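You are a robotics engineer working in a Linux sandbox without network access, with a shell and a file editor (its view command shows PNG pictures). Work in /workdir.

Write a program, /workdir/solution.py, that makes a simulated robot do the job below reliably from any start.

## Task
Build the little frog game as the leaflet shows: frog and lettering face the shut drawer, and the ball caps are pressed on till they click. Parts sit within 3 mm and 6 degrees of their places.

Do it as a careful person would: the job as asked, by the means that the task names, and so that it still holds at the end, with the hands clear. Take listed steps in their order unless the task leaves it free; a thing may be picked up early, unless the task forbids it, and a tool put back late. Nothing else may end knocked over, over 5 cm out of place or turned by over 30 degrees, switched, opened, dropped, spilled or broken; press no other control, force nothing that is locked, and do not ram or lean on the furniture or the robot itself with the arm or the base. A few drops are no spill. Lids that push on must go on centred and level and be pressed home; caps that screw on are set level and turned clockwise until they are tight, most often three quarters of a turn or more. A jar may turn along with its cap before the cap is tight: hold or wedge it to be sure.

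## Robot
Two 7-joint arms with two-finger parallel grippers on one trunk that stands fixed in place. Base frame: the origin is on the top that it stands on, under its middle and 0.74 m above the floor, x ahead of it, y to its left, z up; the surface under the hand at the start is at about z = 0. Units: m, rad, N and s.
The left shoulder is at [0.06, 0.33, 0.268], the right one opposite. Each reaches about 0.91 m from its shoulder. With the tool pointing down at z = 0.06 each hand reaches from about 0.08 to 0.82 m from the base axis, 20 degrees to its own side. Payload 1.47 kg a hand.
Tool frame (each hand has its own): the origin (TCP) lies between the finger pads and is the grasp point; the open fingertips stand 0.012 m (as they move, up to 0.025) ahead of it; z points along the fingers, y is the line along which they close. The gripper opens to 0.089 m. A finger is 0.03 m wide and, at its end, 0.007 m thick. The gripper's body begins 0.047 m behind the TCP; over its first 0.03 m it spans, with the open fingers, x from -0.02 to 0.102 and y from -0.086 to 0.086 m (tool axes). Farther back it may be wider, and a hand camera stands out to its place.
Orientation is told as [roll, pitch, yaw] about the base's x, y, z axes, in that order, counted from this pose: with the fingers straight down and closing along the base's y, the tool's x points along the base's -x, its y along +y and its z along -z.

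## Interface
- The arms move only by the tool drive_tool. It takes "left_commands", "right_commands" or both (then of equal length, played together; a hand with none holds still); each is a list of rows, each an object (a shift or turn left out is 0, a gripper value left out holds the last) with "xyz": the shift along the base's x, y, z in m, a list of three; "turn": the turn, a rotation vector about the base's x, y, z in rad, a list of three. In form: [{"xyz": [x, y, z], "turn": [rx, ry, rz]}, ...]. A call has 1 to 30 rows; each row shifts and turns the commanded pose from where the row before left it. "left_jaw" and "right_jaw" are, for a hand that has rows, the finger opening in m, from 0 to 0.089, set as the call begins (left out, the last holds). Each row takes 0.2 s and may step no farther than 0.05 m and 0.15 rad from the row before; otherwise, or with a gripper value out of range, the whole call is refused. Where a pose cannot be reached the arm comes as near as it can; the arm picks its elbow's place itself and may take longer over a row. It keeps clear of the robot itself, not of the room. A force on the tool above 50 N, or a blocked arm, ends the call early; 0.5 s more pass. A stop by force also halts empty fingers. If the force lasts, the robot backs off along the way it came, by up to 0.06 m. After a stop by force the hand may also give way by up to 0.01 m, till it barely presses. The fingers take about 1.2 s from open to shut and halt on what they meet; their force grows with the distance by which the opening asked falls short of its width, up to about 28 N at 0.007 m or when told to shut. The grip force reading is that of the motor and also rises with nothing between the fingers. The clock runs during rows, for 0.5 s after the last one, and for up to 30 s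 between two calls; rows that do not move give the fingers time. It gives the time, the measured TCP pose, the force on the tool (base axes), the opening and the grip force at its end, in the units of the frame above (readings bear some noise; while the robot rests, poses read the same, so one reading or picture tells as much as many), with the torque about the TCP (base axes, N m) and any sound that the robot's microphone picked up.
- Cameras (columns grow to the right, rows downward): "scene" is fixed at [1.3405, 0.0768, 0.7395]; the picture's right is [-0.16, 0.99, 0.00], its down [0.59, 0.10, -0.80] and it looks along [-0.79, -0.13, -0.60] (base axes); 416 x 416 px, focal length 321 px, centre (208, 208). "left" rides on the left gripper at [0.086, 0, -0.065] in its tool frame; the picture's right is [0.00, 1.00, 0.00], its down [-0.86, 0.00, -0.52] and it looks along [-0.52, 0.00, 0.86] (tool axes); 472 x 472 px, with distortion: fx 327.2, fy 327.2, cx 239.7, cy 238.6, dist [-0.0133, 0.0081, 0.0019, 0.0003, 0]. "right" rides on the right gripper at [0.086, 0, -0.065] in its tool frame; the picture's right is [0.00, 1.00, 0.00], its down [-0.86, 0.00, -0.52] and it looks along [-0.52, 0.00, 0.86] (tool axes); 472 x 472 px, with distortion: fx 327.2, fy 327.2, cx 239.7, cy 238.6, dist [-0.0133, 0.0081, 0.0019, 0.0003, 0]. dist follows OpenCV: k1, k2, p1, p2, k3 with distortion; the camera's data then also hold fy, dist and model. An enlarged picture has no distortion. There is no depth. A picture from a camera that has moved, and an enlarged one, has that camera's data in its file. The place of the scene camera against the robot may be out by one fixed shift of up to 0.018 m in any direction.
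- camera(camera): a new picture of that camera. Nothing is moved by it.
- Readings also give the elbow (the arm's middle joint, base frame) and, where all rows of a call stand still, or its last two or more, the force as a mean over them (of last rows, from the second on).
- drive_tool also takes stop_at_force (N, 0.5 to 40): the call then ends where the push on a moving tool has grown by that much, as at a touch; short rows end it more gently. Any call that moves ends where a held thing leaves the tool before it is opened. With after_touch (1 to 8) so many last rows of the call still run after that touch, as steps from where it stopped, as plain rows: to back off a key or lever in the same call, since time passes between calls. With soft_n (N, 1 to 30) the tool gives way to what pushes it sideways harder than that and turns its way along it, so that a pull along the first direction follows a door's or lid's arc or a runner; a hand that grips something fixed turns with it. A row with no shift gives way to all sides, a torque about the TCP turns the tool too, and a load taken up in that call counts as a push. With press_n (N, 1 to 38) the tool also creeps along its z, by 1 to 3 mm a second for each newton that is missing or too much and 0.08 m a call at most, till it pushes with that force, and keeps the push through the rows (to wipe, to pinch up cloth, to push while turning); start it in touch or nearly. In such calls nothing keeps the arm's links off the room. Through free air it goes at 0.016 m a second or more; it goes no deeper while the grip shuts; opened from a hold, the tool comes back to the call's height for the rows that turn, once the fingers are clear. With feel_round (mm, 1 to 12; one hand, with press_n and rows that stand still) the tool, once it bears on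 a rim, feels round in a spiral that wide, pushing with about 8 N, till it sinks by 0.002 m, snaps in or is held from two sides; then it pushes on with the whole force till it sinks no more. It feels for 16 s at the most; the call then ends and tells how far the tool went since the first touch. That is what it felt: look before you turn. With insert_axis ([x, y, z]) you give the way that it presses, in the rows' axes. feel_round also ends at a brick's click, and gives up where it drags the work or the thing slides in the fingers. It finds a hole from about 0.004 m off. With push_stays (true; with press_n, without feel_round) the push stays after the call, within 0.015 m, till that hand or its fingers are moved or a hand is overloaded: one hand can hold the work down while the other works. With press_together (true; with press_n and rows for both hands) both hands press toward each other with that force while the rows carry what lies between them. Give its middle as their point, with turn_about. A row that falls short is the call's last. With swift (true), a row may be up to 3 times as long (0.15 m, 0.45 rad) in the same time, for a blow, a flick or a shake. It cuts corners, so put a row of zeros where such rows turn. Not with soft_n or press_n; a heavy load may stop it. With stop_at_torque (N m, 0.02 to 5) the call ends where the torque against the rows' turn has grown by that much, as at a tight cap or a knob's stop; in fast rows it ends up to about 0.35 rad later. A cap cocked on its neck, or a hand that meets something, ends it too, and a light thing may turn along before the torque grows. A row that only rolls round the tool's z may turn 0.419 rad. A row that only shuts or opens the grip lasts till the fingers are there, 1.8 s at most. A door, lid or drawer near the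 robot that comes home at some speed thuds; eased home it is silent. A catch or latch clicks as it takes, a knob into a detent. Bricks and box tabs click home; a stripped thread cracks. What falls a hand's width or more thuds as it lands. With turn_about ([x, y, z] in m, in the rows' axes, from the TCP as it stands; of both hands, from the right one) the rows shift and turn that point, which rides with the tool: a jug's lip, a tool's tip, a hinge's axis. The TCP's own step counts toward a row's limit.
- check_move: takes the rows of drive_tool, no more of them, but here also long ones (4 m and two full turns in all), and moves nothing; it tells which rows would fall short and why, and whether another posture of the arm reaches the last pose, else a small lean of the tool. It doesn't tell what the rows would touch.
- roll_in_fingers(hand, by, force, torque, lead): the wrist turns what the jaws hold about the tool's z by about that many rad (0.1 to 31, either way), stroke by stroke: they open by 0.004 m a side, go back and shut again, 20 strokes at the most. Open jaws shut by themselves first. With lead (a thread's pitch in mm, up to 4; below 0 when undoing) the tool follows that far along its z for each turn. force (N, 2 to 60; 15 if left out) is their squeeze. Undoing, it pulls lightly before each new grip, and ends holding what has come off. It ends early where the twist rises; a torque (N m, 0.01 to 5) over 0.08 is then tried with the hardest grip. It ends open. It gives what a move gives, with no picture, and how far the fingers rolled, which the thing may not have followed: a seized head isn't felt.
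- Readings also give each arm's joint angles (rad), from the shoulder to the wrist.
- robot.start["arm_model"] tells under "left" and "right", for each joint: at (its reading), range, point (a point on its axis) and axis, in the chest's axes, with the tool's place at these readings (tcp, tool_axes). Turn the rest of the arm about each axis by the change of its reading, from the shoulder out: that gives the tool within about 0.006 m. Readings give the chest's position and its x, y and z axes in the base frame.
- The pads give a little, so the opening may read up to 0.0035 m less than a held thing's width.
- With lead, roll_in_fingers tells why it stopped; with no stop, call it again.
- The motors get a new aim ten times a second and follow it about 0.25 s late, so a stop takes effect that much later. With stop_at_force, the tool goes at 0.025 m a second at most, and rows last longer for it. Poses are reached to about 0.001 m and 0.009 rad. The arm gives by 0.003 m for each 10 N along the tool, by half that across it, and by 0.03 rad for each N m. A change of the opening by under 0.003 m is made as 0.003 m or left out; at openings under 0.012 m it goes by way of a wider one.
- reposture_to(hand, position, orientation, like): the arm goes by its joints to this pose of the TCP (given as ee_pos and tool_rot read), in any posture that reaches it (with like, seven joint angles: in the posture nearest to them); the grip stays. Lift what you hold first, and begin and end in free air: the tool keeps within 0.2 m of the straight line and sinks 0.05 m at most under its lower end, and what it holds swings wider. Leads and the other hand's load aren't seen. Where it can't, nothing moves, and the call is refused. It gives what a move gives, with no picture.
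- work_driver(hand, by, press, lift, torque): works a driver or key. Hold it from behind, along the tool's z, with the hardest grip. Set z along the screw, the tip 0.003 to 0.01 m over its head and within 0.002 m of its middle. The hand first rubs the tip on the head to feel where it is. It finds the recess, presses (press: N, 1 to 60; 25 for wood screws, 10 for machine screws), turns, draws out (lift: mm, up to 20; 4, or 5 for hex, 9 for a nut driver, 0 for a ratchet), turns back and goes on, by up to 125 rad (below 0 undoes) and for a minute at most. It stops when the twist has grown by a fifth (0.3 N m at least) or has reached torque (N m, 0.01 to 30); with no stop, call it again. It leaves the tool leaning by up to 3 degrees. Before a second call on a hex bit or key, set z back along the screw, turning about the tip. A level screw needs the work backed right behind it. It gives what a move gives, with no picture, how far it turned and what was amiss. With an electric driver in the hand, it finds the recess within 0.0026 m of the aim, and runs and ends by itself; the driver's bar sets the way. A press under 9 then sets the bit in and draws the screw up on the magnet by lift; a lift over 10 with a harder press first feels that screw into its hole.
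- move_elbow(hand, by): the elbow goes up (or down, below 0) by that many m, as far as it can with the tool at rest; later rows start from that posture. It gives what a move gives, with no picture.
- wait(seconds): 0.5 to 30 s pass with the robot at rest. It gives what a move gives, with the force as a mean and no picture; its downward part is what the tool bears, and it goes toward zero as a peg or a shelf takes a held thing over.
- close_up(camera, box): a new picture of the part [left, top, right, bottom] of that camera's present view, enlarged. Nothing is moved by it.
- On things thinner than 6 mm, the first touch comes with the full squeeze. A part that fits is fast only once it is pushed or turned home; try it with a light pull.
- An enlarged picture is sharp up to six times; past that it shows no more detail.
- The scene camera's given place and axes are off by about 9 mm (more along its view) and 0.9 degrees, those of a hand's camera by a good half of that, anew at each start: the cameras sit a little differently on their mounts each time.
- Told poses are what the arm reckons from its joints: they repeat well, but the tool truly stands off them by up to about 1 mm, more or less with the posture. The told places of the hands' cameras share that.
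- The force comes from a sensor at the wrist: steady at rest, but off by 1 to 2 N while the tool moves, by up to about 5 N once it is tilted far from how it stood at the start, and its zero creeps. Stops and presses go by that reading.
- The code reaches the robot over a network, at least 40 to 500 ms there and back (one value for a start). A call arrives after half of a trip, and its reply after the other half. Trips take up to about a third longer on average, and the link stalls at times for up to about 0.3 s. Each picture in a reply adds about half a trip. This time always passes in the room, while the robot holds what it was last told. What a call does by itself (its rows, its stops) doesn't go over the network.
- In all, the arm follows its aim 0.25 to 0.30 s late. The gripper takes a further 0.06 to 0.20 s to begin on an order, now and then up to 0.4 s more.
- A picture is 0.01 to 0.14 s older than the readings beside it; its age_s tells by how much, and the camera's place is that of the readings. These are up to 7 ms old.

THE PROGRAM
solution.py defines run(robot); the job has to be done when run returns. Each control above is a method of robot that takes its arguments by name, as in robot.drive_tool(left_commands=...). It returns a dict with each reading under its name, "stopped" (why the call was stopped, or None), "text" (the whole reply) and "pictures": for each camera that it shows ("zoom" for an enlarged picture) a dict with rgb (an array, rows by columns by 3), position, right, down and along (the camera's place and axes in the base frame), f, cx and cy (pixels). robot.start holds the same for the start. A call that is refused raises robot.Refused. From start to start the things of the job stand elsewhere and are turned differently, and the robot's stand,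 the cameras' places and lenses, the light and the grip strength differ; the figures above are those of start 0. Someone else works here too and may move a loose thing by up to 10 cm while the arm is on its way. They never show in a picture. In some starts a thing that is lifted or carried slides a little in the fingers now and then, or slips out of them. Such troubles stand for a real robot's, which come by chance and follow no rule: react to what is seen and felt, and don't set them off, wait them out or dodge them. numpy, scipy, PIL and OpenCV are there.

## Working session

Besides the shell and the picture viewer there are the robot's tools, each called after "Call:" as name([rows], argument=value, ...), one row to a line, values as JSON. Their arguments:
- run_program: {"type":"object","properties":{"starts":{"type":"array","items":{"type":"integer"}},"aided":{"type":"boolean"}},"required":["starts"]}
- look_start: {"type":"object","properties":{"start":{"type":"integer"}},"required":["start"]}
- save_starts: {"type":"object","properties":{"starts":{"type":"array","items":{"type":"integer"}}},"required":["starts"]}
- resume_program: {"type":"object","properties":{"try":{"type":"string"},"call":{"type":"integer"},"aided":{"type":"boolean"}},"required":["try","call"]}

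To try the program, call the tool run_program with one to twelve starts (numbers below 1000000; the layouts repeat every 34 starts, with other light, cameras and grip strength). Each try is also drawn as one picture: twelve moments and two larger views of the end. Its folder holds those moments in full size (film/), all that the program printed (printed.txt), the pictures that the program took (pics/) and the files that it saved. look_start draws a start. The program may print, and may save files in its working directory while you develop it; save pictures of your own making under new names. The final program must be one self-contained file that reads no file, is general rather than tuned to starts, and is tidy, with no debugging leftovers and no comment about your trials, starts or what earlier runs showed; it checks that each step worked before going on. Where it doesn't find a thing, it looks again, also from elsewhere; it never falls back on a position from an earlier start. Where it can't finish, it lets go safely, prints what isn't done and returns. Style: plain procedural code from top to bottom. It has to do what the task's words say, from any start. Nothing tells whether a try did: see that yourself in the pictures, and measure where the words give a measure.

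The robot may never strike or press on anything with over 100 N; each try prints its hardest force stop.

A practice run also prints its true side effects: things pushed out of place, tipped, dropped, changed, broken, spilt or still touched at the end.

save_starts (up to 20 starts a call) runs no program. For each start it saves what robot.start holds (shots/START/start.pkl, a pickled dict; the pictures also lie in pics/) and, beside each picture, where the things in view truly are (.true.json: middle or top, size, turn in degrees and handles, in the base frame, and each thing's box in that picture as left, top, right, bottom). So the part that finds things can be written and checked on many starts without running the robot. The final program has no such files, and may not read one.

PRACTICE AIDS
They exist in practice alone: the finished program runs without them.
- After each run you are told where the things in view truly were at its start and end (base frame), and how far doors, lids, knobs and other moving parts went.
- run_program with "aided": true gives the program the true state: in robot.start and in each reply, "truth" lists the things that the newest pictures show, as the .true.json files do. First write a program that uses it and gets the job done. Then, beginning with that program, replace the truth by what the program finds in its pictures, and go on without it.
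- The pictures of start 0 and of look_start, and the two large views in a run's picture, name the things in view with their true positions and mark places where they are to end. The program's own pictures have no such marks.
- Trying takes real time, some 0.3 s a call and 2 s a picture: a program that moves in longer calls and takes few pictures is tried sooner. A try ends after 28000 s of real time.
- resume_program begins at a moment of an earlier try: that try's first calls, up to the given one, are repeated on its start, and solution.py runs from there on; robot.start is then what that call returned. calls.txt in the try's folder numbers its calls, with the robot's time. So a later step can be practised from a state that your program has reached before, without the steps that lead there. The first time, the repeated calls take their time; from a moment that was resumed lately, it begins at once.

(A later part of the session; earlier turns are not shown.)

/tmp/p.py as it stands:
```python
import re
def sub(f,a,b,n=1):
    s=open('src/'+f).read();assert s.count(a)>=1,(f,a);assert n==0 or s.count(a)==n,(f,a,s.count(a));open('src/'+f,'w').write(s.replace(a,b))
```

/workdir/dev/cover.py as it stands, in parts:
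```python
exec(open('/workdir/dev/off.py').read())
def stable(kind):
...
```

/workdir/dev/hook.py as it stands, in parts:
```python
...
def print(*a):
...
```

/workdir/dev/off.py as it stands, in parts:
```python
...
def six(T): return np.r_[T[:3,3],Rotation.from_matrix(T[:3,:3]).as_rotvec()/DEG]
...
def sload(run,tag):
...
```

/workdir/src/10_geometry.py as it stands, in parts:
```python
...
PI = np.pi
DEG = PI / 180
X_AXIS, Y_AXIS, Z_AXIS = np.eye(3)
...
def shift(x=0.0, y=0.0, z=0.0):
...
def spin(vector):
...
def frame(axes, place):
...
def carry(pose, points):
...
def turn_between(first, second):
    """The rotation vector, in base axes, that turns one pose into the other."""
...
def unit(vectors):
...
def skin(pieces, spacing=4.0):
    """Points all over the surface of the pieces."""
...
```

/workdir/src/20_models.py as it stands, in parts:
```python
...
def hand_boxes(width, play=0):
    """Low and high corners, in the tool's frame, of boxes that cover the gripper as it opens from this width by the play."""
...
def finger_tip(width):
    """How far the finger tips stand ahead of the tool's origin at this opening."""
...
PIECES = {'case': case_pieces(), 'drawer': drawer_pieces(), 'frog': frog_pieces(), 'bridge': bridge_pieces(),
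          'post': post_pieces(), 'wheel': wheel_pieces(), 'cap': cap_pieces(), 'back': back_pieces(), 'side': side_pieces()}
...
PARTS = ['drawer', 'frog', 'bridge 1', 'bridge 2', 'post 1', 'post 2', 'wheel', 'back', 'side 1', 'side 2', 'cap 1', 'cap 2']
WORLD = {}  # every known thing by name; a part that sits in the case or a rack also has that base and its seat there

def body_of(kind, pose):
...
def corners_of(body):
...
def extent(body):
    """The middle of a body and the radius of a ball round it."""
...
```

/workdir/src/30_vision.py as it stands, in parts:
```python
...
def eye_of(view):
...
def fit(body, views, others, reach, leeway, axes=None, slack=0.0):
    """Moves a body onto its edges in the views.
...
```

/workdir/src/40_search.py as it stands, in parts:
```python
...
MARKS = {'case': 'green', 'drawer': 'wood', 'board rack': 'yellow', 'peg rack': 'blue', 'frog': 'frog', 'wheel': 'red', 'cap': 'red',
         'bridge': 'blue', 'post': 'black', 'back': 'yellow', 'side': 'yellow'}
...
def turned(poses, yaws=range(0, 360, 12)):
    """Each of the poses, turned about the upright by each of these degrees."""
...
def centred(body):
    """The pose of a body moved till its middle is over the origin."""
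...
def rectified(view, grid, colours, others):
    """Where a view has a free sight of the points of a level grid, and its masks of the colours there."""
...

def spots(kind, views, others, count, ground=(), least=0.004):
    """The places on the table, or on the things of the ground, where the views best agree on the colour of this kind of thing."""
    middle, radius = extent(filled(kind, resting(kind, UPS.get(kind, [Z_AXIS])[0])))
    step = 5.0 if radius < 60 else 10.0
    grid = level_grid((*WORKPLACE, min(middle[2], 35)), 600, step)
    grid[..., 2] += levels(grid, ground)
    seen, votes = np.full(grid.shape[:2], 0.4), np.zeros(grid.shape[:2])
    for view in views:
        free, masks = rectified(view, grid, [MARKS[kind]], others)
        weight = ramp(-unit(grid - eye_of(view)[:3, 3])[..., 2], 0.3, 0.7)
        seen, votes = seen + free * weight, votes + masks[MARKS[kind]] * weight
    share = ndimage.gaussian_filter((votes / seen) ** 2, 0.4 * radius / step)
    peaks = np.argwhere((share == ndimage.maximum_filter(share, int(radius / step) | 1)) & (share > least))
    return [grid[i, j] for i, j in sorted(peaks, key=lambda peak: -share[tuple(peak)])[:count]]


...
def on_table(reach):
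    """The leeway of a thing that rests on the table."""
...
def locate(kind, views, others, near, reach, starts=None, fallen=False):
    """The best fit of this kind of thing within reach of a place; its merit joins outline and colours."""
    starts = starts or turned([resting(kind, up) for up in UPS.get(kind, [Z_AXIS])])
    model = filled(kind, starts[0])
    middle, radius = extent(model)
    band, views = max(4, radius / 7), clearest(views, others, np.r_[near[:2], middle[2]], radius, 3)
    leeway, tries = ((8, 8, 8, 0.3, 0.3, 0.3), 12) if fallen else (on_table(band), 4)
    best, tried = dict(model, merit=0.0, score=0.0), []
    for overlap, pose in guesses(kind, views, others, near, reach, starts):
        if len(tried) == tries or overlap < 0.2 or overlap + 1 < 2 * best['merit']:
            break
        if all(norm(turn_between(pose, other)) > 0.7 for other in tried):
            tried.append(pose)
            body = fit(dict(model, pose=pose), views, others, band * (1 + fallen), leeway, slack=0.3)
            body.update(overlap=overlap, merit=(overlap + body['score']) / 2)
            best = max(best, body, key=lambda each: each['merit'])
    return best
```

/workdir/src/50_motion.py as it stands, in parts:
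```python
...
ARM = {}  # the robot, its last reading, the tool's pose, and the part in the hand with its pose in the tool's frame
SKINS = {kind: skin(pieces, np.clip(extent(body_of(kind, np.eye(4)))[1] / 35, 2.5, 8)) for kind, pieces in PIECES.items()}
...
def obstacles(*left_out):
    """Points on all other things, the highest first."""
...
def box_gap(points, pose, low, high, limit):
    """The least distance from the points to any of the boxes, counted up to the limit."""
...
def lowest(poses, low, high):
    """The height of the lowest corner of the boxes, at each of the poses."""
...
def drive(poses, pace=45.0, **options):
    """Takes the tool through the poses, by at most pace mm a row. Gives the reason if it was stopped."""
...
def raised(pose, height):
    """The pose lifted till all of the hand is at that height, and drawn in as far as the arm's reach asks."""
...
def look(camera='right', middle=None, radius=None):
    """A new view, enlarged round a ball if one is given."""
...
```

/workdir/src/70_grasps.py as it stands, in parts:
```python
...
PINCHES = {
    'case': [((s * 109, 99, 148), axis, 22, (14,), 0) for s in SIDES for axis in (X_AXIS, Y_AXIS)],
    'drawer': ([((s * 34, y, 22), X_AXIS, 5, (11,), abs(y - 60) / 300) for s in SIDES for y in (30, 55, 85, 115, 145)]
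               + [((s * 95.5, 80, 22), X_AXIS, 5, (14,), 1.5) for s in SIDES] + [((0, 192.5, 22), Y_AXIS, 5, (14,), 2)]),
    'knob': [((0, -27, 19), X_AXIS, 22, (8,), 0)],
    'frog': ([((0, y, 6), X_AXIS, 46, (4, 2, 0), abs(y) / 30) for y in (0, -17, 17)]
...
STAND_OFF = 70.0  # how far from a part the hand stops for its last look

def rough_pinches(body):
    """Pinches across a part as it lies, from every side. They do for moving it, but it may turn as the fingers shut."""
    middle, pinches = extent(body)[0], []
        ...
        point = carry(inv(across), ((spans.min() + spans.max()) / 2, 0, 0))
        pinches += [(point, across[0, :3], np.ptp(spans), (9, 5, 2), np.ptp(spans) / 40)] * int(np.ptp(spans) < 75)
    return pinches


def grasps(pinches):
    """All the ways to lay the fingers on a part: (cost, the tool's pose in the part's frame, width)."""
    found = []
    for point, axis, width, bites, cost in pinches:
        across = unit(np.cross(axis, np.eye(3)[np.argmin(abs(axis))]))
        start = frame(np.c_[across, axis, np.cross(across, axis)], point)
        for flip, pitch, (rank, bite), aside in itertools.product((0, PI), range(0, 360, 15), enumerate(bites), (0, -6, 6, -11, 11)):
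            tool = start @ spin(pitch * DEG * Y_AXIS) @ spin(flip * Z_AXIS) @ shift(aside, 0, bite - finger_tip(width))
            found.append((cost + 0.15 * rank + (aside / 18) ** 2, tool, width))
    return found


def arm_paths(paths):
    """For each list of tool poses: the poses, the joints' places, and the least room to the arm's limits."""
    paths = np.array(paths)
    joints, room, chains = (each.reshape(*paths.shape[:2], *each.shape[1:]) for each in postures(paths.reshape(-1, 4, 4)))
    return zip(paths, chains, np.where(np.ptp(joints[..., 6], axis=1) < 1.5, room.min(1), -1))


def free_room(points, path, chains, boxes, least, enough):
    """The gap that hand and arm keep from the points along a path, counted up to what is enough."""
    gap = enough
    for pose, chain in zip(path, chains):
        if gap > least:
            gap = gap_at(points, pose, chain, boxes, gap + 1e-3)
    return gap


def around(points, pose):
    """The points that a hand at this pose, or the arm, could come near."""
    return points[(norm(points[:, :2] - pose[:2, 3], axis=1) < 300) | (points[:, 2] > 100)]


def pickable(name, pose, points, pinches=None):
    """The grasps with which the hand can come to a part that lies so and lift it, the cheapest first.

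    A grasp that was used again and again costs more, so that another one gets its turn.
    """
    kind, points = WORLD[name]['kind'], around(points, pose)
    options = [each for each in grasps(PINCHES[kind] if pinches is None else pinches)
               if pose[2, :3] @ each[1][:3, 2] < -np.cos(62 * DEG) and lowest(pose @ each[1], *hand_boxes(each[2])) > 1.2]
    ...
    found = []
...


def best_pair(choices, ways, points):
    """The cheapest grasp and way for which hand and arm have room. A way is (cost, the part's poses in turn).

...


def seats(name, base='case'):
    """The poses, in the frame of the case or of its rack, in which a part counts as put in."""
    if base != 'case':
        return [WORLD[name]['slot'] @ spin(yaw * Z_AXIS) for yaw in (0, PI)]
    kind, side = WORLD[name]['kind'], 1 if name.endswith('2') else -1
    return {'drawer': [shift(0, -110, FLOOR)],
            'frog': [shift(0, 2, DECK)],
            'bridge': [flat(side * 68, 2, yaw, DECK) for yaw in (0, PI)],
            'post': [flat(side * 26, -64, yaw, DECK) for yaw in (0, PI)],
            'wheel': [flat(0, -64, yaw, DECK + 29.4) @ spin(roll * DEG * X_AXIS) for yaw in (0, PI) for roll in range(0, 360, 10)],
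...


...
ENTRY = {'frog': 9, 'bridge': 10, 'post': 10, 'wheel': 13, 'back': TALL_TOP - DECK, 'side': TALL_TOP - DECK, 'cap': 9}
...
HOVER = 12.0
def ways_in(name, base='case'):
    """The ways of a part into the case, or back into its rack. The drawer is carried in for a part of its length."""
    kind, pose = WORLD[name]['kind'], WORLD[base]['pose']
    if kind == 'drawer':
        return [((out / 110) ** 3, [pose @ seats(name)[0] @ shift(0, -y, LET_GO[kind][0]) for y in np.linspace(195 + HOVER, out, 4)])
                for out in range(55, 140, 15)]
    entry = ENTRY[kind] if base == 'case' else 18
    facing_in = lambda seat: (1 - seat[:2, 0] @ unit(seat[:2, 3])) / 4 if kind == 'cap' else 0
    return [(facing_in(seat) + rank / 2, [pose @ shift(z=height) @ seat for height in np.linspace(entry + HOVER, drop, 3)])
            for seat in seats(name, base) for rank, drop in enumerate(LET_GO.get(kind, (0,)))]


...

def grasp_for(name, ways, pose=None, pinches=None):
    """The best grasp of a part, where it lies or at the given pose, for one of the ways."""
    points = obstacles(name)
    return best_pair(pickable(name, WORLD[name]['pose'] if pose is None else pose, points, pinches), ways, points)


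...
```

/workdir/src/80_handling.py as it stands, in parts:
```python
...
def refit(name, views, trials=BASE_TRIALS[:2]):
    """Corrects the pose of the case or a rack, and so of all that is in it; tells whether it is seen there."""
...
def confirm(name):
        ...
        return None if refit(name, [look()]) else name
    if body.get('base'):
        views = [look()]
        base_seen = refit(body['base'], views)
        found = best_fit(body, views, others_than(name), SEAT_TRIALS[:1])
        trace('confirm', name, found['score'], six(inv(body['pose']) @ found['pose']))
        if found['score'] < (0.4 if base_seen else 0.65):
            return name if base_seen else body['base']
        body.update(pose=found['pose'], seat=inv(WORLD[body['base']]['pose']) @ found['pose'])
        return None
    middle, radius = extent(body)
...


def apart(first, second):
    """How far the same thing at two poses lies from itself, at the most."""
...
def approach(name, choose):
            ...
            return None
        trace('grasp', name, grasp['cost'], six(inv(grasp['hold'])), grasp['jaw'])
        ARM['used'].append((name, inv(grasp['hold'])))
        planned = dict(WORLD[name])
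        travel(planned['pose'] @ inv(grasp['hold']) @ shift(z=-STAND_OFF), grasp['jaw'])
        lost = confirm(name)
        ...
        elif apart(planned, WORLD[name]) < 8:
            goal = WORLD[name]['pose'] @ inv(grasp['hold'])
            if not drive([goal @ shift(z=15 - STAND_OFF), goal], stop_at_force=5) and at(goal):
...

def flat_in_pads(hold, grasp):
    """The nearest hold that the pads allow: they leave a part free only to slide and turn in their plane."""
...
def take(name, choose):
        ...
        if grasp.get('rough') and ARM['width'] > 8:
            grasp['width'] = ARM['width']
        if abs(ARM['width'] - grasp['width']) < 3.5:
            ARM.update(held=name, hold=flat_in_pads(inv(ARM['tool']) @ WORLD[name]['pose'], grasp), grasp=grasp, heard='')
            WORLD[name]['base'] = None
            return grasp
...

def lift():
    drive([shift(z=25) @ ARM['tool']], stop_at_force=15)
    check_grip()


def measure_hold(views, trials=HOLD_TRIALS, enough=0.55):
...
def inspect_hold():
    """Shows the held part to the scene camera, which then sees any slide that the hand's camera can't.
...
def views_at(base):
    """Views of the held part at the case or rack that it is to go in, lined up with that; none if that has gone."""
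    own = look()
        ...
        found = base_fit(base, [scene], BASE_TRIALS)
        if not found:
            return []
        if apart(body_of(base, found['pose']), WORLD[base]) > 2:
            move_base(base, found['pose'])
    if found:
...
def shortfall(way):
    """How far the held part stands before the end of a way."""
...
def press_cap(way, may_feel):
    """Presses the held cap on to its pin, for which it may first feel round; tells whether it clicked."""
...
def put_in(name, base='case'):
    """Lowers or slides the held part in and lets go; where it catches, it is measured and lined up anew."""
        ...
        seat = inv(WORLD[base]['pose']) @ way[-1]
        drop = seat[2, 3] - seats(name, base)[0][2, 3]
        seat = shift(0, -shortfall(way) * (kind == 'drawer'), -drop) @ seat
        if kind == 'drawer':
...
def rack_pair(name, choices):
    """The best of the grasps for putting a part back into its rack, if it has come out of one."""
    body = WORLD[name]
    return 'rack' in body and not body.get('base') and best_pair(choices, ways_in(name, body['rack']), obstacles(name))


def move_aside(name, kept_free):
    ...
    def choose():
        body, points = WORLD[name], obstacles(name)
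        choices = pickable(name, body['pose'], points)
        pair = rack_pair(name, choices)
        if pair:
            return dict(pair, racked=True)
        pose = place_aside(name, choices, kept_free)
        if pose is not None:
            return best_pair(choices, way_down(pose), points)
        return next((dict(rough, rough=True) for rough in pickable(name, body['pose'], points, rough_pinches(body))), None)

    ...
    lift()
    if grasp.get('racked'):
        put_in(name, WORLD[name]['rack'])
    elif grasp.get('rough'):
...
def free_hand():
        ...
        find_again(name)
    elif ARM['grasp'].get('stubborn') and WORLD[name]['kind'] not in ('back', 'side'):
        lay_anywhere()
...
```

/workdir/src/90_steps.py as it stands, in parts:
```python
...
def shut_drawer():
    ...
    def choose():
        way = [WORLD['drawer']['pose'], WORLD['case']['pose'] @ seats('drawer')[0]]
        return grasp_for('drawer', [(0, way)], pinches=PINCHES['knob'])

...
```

View /tmp/a.png

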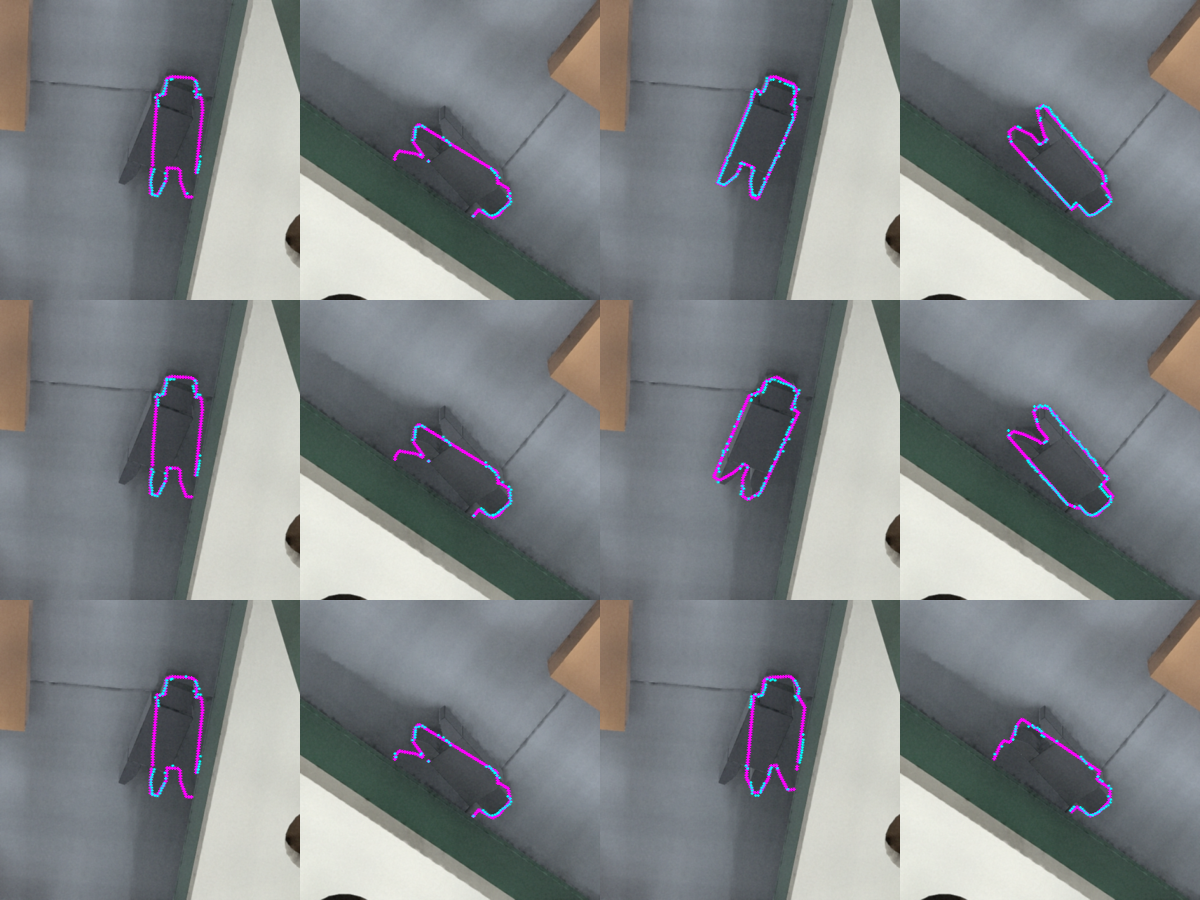

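```bash
cd /workdir && cp -r src backup/src_v2c && cat > /tmp/e.py <<'E'
exec(open('/tmp/p.py').read())
# ---- search
sub('40_search.py','''def spots(kind,''','''def out_of_shade(view):
    """The view with black counted by how much darker than its surroundings it is, so that a shadow doesn't hide a black part."""
    light, eye = np.log(view['rgb'].max(2) + 4), eye_of(view)
    cells = int(np.clip(view['size'] / view['f'] * eye[2, 3] / max(0.3, -eye[2, 2]) / 5.5, 11, 200))
    usual = ndimage.median_filter(cv2.resize(light, (cells, cells), interpolation=cv2.INTER_AREA), 11)
    darker = cv2.resize(cv2.GaussianBlur(usual, (0, 0), 1.5), light.shape, interpolation=cv2.INTER_CUBIC) - light
    black = cv2.GaussianBlur(view['masks']['black'], (0, 0), 1.5) * np.maximum(0, darker + 0.25) / 0.7
    return dict(view, masks=dict(view['masks'], black=black))


def spots(kind,''')
sub('40_search.py','''    for view in views:
        free, masks = rectified(view, grid, [MARKS''','''    for view in map(out_of_shade, views) if kind == 'post' else views:
        free, masks = rectified(view, grid, [MARKS''')
sub('40_search.py','''    leeway, tries = ((8, 8, 8, 0.3, 0.3, 0.3), 12) if fallen else (on_table(band), 4)
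    best, tried = dict(model, merit=0.0, score=0.0), []
''','''    views = [out_of_shade(view) for view in views] if kind == 'post' else views
    leeway, tries = ((8, 8, 8, 0.3, 0.3, 0.3), 12) if fallen else (on_table(band), 4)

    def fitted(pose, overlap, band):
        body = fit(dict(model, pose=pose), views, others, band, leeway, slack=0.3)
        shown = min(1, sum(match['total'] for match in body['matches']) / 160) if fallen else 1
        return dict(body, overlap=overlap, merit=(overlap + body['score'] * shown) / 2)

    best, tried = dict(model, merit=0.0, score=0.0), []
''')
sub('40_search.py','''            body = fit(dict(model, pose=pose), views, others, band * (1 + fallen), leeway, slack=0.3)
            body.update(overlap=overlap, merit=(overlap + body['score']) / 2)
            best = max(best, body, key=lambda each: each['merit'])
    return best''','''            best = max(best, fitted(pose, overlap, band * (1 + fallen)), key=lambda each: each['merit'])
    for pose in turned([centred(best)], (-28, -14, 14, 28)) if fallen and tried and best['score'] < 0.85 else []:
        best = max(best, fitted(shift(*extent(best)[0][:2]) @ pose, best['overlap'], band), key=lambda each: each['merit'])
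    return best''')
sub('40_search.py',"best, tried = dict(model, merit=0.0, score=0.0), []","best, tried = dict(model, merit=0.0, score=0.0, overlap=0.0), []")
# ---- grasps
sub('70_grasps.py','''def rough_pinches(body):
    """Pinches across''','''def grasps(pinches):
    """All the ways to lay the fingers on a part, in the part's frame.

    A grasp has the tool's pose as the fingers shut and the span between them then, and the hold and width once the part is lifted.
    """
    found = []
    for point, axis, width, bites, cost in pinches:
        across = unit(np.cross(axis, np.eye(3)[np.argmin(abs(axis))]))
        start = frame(np.c_[across, axis, np.cross(across, axis)], point)
        for flip, pitch, (rank, bite), aside in itertools.product((0, PI), range(0, 360, 15), enumerate(bites), (0, -6, 6, -11, 11)):
            tool = start @ spin(pitch * DEG * Y_AXIS) @ spin(flip * Z_AXIS) @ shift(aside, 0, bite - finger_tip(width))
            found.append(dict(cost=cost + 0.15 * rank + (aside / 18) ** 2, tool=tool, span=width, hold=inv(tool), width=width))
    return found


@functools.lru_cache
def edge_grasps(kind):
    """Grasps of a board's faces all round its edge.

    Where the board lies too low for the hand, that comes at a slant, with one finger under the edge.
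    """
    corners = PIECES[kind][0]['corners'][::2] * [1, 0, 1]
    ring = corners[spatial.ConvexHull(corners[:, ::2]).vertices]
    ring = np.vstack([ring, ring[0]])
    marks = np.r_[0, np.cumsum(norm(np.diff(ring, axis=0), axis=1))]
    rim = lambda mark: np.array([np.interp(mark % marks[-1], marks, column) for column in ring.T])
    dense, found = skin(PIECES[kind][:1], 1.5), []
    for mark in np.arange(0, marks[-1], 22):
        along = unit(rim(mark + 10) - rim(mark - 10))
        edge = frame(np.c_[along, Y_AXIS, np.cross(along, Y_AXIS)], rim(mark))
        near = dense[norm(dense - rim(mark), axis=1) < 70]
        for slant, pitch, flip, bite in itertools.product((0, -18, 18, -32, 32, -44, 44), (0, -25, 25, -50, 50), (0, PI), (24, 16, 11)):
            pads = spin(pitch * DEG * Y_AXIS) @ spin(flip * Z_AXIS) @ shift(z=bite)
            tips = edge @ spin(slant * DEG * X_AXIS) @ pads
            x, y, z = carry(inv(tips), near).T
            between = y[(abs(x) < 16) & (z < 0)]
            if np.ptp(between) < 30 and abs(slant * pitch) < 1200:
                tool = tips @ shift(0, (between.min() + between.max()) / 2, -finger_tip(np.ptp(between)))
                found.append(dict(cost=(slant / 40) ** 2 + (pitch / 70) ** 2 + 16 / bite, tool=tool, span=np.ptp(between),
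                                  hold=inv(edge @ pads @ shift(z=-finger_tip(6))), width=6, swings=slant != 0))
    return found


def rough_grasps(body):
    """Grasps across''')
s=open('src/70_grasps.py').read();a=s.index('''def grasps(pinches):
    """All the ways to lay the fingers on a part: (cost''');b=s.index('def arm_paths');open('src/70_grasps.py','w').write(s[:a]+s[b:])
sub('70_grasps.py','''int(np.ptp(spans) < 75)
    return pinches''','''int(np.ptp(spans) < 75)
    return [dict(grasp, rough=True) for grasp in grasps(pinches)]''')
s=open('src/70_grasps.py').read();a=s.index('def pickable');b=s.index('def best_pair')
open('src/70_grasps.py','w').write(s[:a]+'''def pickable(name, pose, points, options=None):
    """The grasps with which the hand can come to a part that lies so and lift it, the cheapest first.

    A grasp that was used again and again costs more, so that another one gets its turn.
    """
    kind, points = WORLD[name]['kind'], around(points, pose)
    options = [grasp for grasp in (grasps(PINCHES[kind]) if options is None else options)
               if pose[2, :3] @ grasp['tool'][:3, 2] < -np.cos((88 if kind in BOARDS else 62) * DEG)
               and lowest(pose @ grasp['tool'], *hand_boxes(grasp['span'])) > 1.2]
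    paths = [[pose @ grasp['tool'] @ shift(z=-back) for back in (0, STAND_OFF / 2, STAND_OFF)] + [shift(z=25) @ pose @ grasp['tool']]
             for grasp in options]
    used = [tool for part, tool in ARM['used'] if part == name]
    found = []
    for grasp, (path, chains, room) in zip(options, arm_paths(paths) if paths else []):
        tool, span = grasp['tool'], grasp['span']
        if room > 0 and all(box_gap(SKINS[kind], tool @ shift(z=-back), *hand_boxes(span + play), 2) > 1.5 for back, play in ((0, 4), (20, 8))):
            for play in (14, 8):
                gap = free_room(points, path, chains, hand_boxes(span, play), 2, 10)
                if gap > 2 and ('swings' not in grasp or lowest(path[0], *hand_boxes(span, play)) > 2):
                    cost = np.arccos(min(1, -path[0][2, 2])) ** 2 + (10 - gap) / 16 + (14 - play) / 20 + max(0, 0.2 - room) * 2
                    cost += 0.5 * max(0, sum(norm(turn_between(tool, old)) < 0.4 and norm(tool[:3, 3] - old[:3, 3]) < 20 for old in used) - 2)
                    found.append(dict(grasp, cost=grasp['cost'] + cost, jaw=span + play))
                    break
    return sorted(found, key=lambda grasp: grasp['cost'])


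'''+s[b:])
sub('70_grasps.py','''    if base != 'case':
        return [WORLD[name]['slot'] @ spin(yaw * Z_AXIS) for yaw in (0, PI)]
    kind, side = WORLD[name]['kind'], 1 if name.endswith('2') else -1
''','''    kind, side = WORLD[name]['kind'], 1 if name.endswith('2') else -1
    if base != 'case':
        stands = [np.eye(4)] + [on_edge(kind, roll) for roll in ROLLS.get(kind, ())]
        return [WORLD[name]['slot'] @ spin(yaw * Z_AXIS) @ stand for stand in stands for yaw in (0, PI)]
''')
sub('70_grasps.py','''def seats(name''','''ROLLS = {'back': (90, -90, 180), 'side': (90, 202.7)}  # a board can also stand in its rack on these other edges, till it is taken anew


def on_edge(kind, roll):
    """The pose of a board that is turned in its plane by that many degrees and stands on the origin."""
    turn = spin(roll * DEG * Y_AXIS)
    corners = corners_of(body_of(kind, turn))
    foot = corners[corners[:, 2] < corners[:, 2].min() + 18, 0]
    return shift(-(foot.min() + foot.max()) / 2, 0, -corners[:, 2].min()) @ turn


def seats(name''')
sub('70_grasps.py','''    entry = ENTRY[kind] if base == 'case' else 18
    facing_in = lambda seat: (1 - seat[:2, 0] @ unit(seat[:2, 3])) / 4 if kind == 'cap' else 0
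    return [(facing_in(seat) + rank / 2, [pose @ shift(z=height) @ seat for height in np.linspace(entry + HOVER, drop, 3)])
            for seat''','''    entry = ENTRY[kind] if base == 'case' else 18
    facing_out = lambda seat: (1 - seat[:2, 0] @ unit(seat[:2, 3])) / 4 if kind == 'cap' else 0
    on_end = lambda seat: 1.5 * (1 - seat[2, 2]) if kind in BOARDS else 0
    return [(facing_out(seat) + on_end(seat) + rank / 2, [pose @ shift(z=height) @ seat for height in np.linspace(entry + HOVER, drop, 3)])
            for seat''')
sub('70_grasps.py','''def grasp_for(name, ways, pose=None, pinches=None):''','''def grasp_for(name, ways, pose=None, options=None):''')
sub('70_grasps.py','''pose, points, pinches), ways''','''pose, points, options), ways''')
sub('90_steps.py',"pinches=PINCHES['knob'])","options=grasps(PINCHES['knob']))")
sub('20_models.py',"WORLD = {}","BOARDS = ('back', 'side')\nWORLD = {}")
# ---- handling
sub('80_handling.py',"ARM['used'].append((name, inv(grasp['hold'])))","ARM['used'].append((name, grasp['tool']))")
sub('80_handling.py',"six(inv(grasp['hold'])), grasp['jaw'])","six(grasp['tool']), grasp['jaw'], grasp.get('swings'))")
sub('80_handling.py',"planned['pose'] @ inv(grasp['hold'])","planned['pose'] @ grasp['tool']")
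sub('80_handling.py',"WORLD[name]['pose'] @ inv(grasp['hold'])","WORLD[name]['pose'] @ grasp['tool']")
sub('80_handling.py','''            grasp['width'] = ARM['width']
        if abs(ARM['width'] - grasp['width']) < 3.5:
            ARM.update(held=name, hold=flat_in_pads(inv(ARM['tool']) @ WORLD[name]['pose'], grasp), grasp=grasp, heard='')
''','''            grasp.update(span=ARM['width'], width=ARM['width'])
        if grasp['width'] - 3.5 < ARM['width'] < grasp['span'] + 3.5:
            off = inv(ARM['tool']) @ WORLD[name]['pose'] @ grasp['tool']
            ARM.update(held=name, hold=flat_in_pads(off @ grasp['hold'], grasp), grasp=grasp, heard='')
''')
sub('80_handling.py','''def lift():
    drive([shift(z=25) @ ARM['tool']], stop_at_force=15)
''','''def lift():
    """Lifts the held part off; a board that was pinched at a slant swings into line as it rises."""
    top = corners_of(WORLD[ARM['held']])[:, 2].max()
    drive([raised(ARM['tool'], top + 10) if ARM['grasp'].get('swings') else shift(z=25) @ ARM['tool']], stop_at_force=15)
''')
sub('80_handling.py','''    if body.get('base'):
        views = [look()]
        base_seen = refit(body['base'], views)
''','''    if body.get('base') or body['kind'] in BOARDS:
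        views, base = [look()], body['base']
        base_seen = not base or refit(base, views)
''')
sub('80_handling.py','''            return name if base_seen else body['base']
        body.update(pose=found['pose'], seat=inv(WORLD[body['base']]['pose']) @ found['pose'])
''','''            return base if base == 'case' and not base_seen else name
        body.update(pose=found['pose'], seat=base and inv(WORLD[base]['pose']) @ found['pose'])
''')
sub('80_handling.py','''        if not found:
            return []
        if apart(body_of(base, found['pose']), WORLD[base]) > 2:
''','''        if not found and base == 'case':
            return []
        if found and base == 'case' and apart(body_of(base, found['pose']), WORLD[base]) > 2:
''')
sub('80_handling.py','''that it is to go in, lined up with that; none if that has gone."""''','''that it is to go in, lined up with that; none if the case has gone."""''')
sub('80_handling.py','''        if kind == 'drawer':
            went_in = seat[1, 3] > -245
        else:
            went_in = press_cap(way, attempt > 0) if kind == 'cap' else shortfall(way) < min(3, 6.5 - drop)
''','''        if kind == 'drawer':
            went_in = seat[1, 3] > -245
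        elif kind == 'cap':
            went_in = press_cap(way, attempt > 0)
        else:
            went_in = shortfall(way) < (9 if base == 'board rack' else min(3, 6.5 - drop))
''')
sub('80_handling.py','''        drop = seat[2, 3] - seats(name, base)[0][2, 3]
''','''        drop = min(abs(seat[2, 3] - place[2, 3]) for place in seats(name, base))
''')
sub('80_handling.py','''        drop = min(abs(seat[2, 3] - place[2, 3]) for place in seats(name, base))
''','''        drop = min(abs(seat[2, 3] - place[2, 3]) for place in seats(name, base))
''')
sub('80_handling.py','''    """The best of the grasps for putting a part back into its rack, if it has come out of one."""
    body = WORLD[name]
    return 'rack' in body and not body.get('base') and best_pair(choices, ways_in(name, body['rack']), obstacles(name))
''','''    """The best of the grasps for putting a part back into its rack, if it has one; or for standing it more upright there."""
    body = WORLD[name]
    ways = ways_in(name, body['rack']) if 'rack' in body else []
    ways = [way for way in ways if not body['base'] or way[1][0][2, 2] > body['pose'][2, 2] + 0.5]
    return ways and best_pair(choices, ways, obstacles(name))
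''')
sub('80_handling.py','''        choices = pickable(name, body['pose'], points)
        pair = rack_pair(name, choices)
        if pair:
            return dict(pair, racked=True)
''','''        choices = pickable(name, body['pose'], points, edge_grasps(body['kind']) if body['kind'] in BOARDS else None)
        pair = rack_pair(name, choices)
        if pair or body['kind'] in BOARDS:
            return pair and dict(pair, racked=True)
''')
sub('80_handling.py','''        return next((dict(rough, rough=True) for rough in pickable(name, body['pose'], points, rough_pinches(body))), None)''',
'''        return next(iter(pickable(name, body['pose'], points, rough_grasps(body))), None)''')
sub('80_handling.py','''    if grasp.get('racked'):
        put_in(''','''    if grasp.get('swings'):
        inspect_hold()
    if grasp.get('racked'):
        put_in(''')
sub('80_handling.py',"('back', 'side')","BOARDS",0)
E
python /tmp/e.py && cat > /tmp/s.py <<'E'
exec(open('/workdir/dev/off.py').read())
def trace(*a): pass
from multiprocessing import Pool
def job(a):
    run,tag=a;sload(run,tag);name={'side1':'side 1','side2':'side 2'}.get(tag[7:],tag[7:]);b=WORLD[name]
    if b.get('lost'): return
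    for k,o in WORLD.items():
        if k!=name and o['kind'] in BOARDS and not o.get('base'): o['lost']=True
    t=time.time();pts=obstacles(name);g=grasp_for(name,ways_in(name))
    ch=pickable(name,b['pose'],pts,edge_grasps(b['kind']));p=rack_pair(name,ch)
    z=corners_of(b)[:,2]
    s='%s %s z %.0f..%.0f tilt %.0f direct %s n %d'%(run,name,z.min(),z.max(),np.arccos(abs(b['pose'][2,1]))/DEG,g and round(g['cost'],1),len(ch))
    if p: s+=' rack %.1f up %.1f span %.0f at %s elev %.0f put %.0f'%(p['cost'],p['way'][0][2,2],p['span'],inv(p['hold'])[:3,3].round(),np.arcsin(-(b['pose']@p['tool'])[2,2])/DEG,np.arcsin(-(p['way'][0]@inv(p['hold']))[2,2])/DEG)
    return s+' %.0fs'%(time.time()-t)
t=time.time();print(len(edge_grasps('back')),len(edge_grasps('side')),time.time()-t)
jobs=[('38.'+f.split('start')[1][:3],f.split('/s_')[1][:-4]) for f in sorted(glob.glob('runs/038*/s_fallen_[bs]*'))]
for r in Pool(4).imap(job,jobs): print(r,flush=True)
E
nproc; OMP_NUM_THREADS=1 python /tmp/s.py
```

```text
2
4304 3688 1.9906632900238037
38.200 back z -1..8 tilt 1 direct None n 0 0s
38.200 side 1 z 53..117 tilt 37 direct None n 390 rack 4.3 up -0.9 span 14 at [61.  0. -1.] elev 53 put 67 20s
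38.200 side 2 z -2..67 tilt 41 direct None n 4 rack 3.3 up 1.0 span 19 at [-60.  -0.  52.] elev 46 put 42 33s
38.204 back z -4..50 tilt 21 direct None n 25 rack 2.3 up 1.0 span 19 at [-91.  -0. 110.] elev 50 put 77 25s
38.204 side 1 z 58..220 tilt 89 direct 0.2 n 900 rack 0.9 up 1.0 span 6 at [69.  0. 96.] elev 85 put 72 16s
38.204 side 2 z -12..30 tilt 11 direct None n 0 1s
38.205 back z 1..69 tilt 17 direct None n 5 rack 6.4 up -1.0 span 19 at [69.  0. -8.] elev 44 put 65 19s
38.205 side 1 z 25..41 tilt 6 direct None n 4 rack 4.5 up 1.0 span 19 at [42.  0. 95.] elev 33 put 42 8s
38.205 side 2 z 24..77 tilt 15 direct None n 0 21s
38.207 back z 0..50 tilt 11 direct None n 2 rack 4.5 up 1.0 span 16 at [-61.  -0. 132.] elev 33 put 45 15s
38.207 side 2 z 17..34 tilt 6 direct None n 2 4s
38.208 back z 58..190 tilt 90 direct -0.0 n 684 rack 0.7 up 1.0 span 6 at [ -8.   0. 132.] elev 87 put 87 13s
38.208 side 1 z 61..159 tilt 79 direct 0.1 n 590 rack 0.8 up 1.0 span 6 at [48.  0. 90.] elev 79 put 88 17s
38.208 side 2 z 16..23 tilt 1 direct None n 0 0s
38.209 back z 58..189 tilt 81 direct 0.0 n 695 rack 0.7 up 1.0 span 6 at [ -8.   0. 132.] elev 80 put 87 20s
38.209 side 1 z 59..157 tilt 90 direct 0.4 n 893 rack 0.8 up 1.0 span 6 at [91.  0. 98.] elev 86 put 86 22s
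38.209 side 2 z 24..31 tilt 0 direct None n 0 8s
38.210 back z 0..38 tilt 8 direct None n 0 13s
38.210 side 1 z 35..111 tilt 21 direct None n 100 rack 2.0 up 1.0 span 24 at [ 8.  0. 73.] elev 46 put 88 17s
None
```

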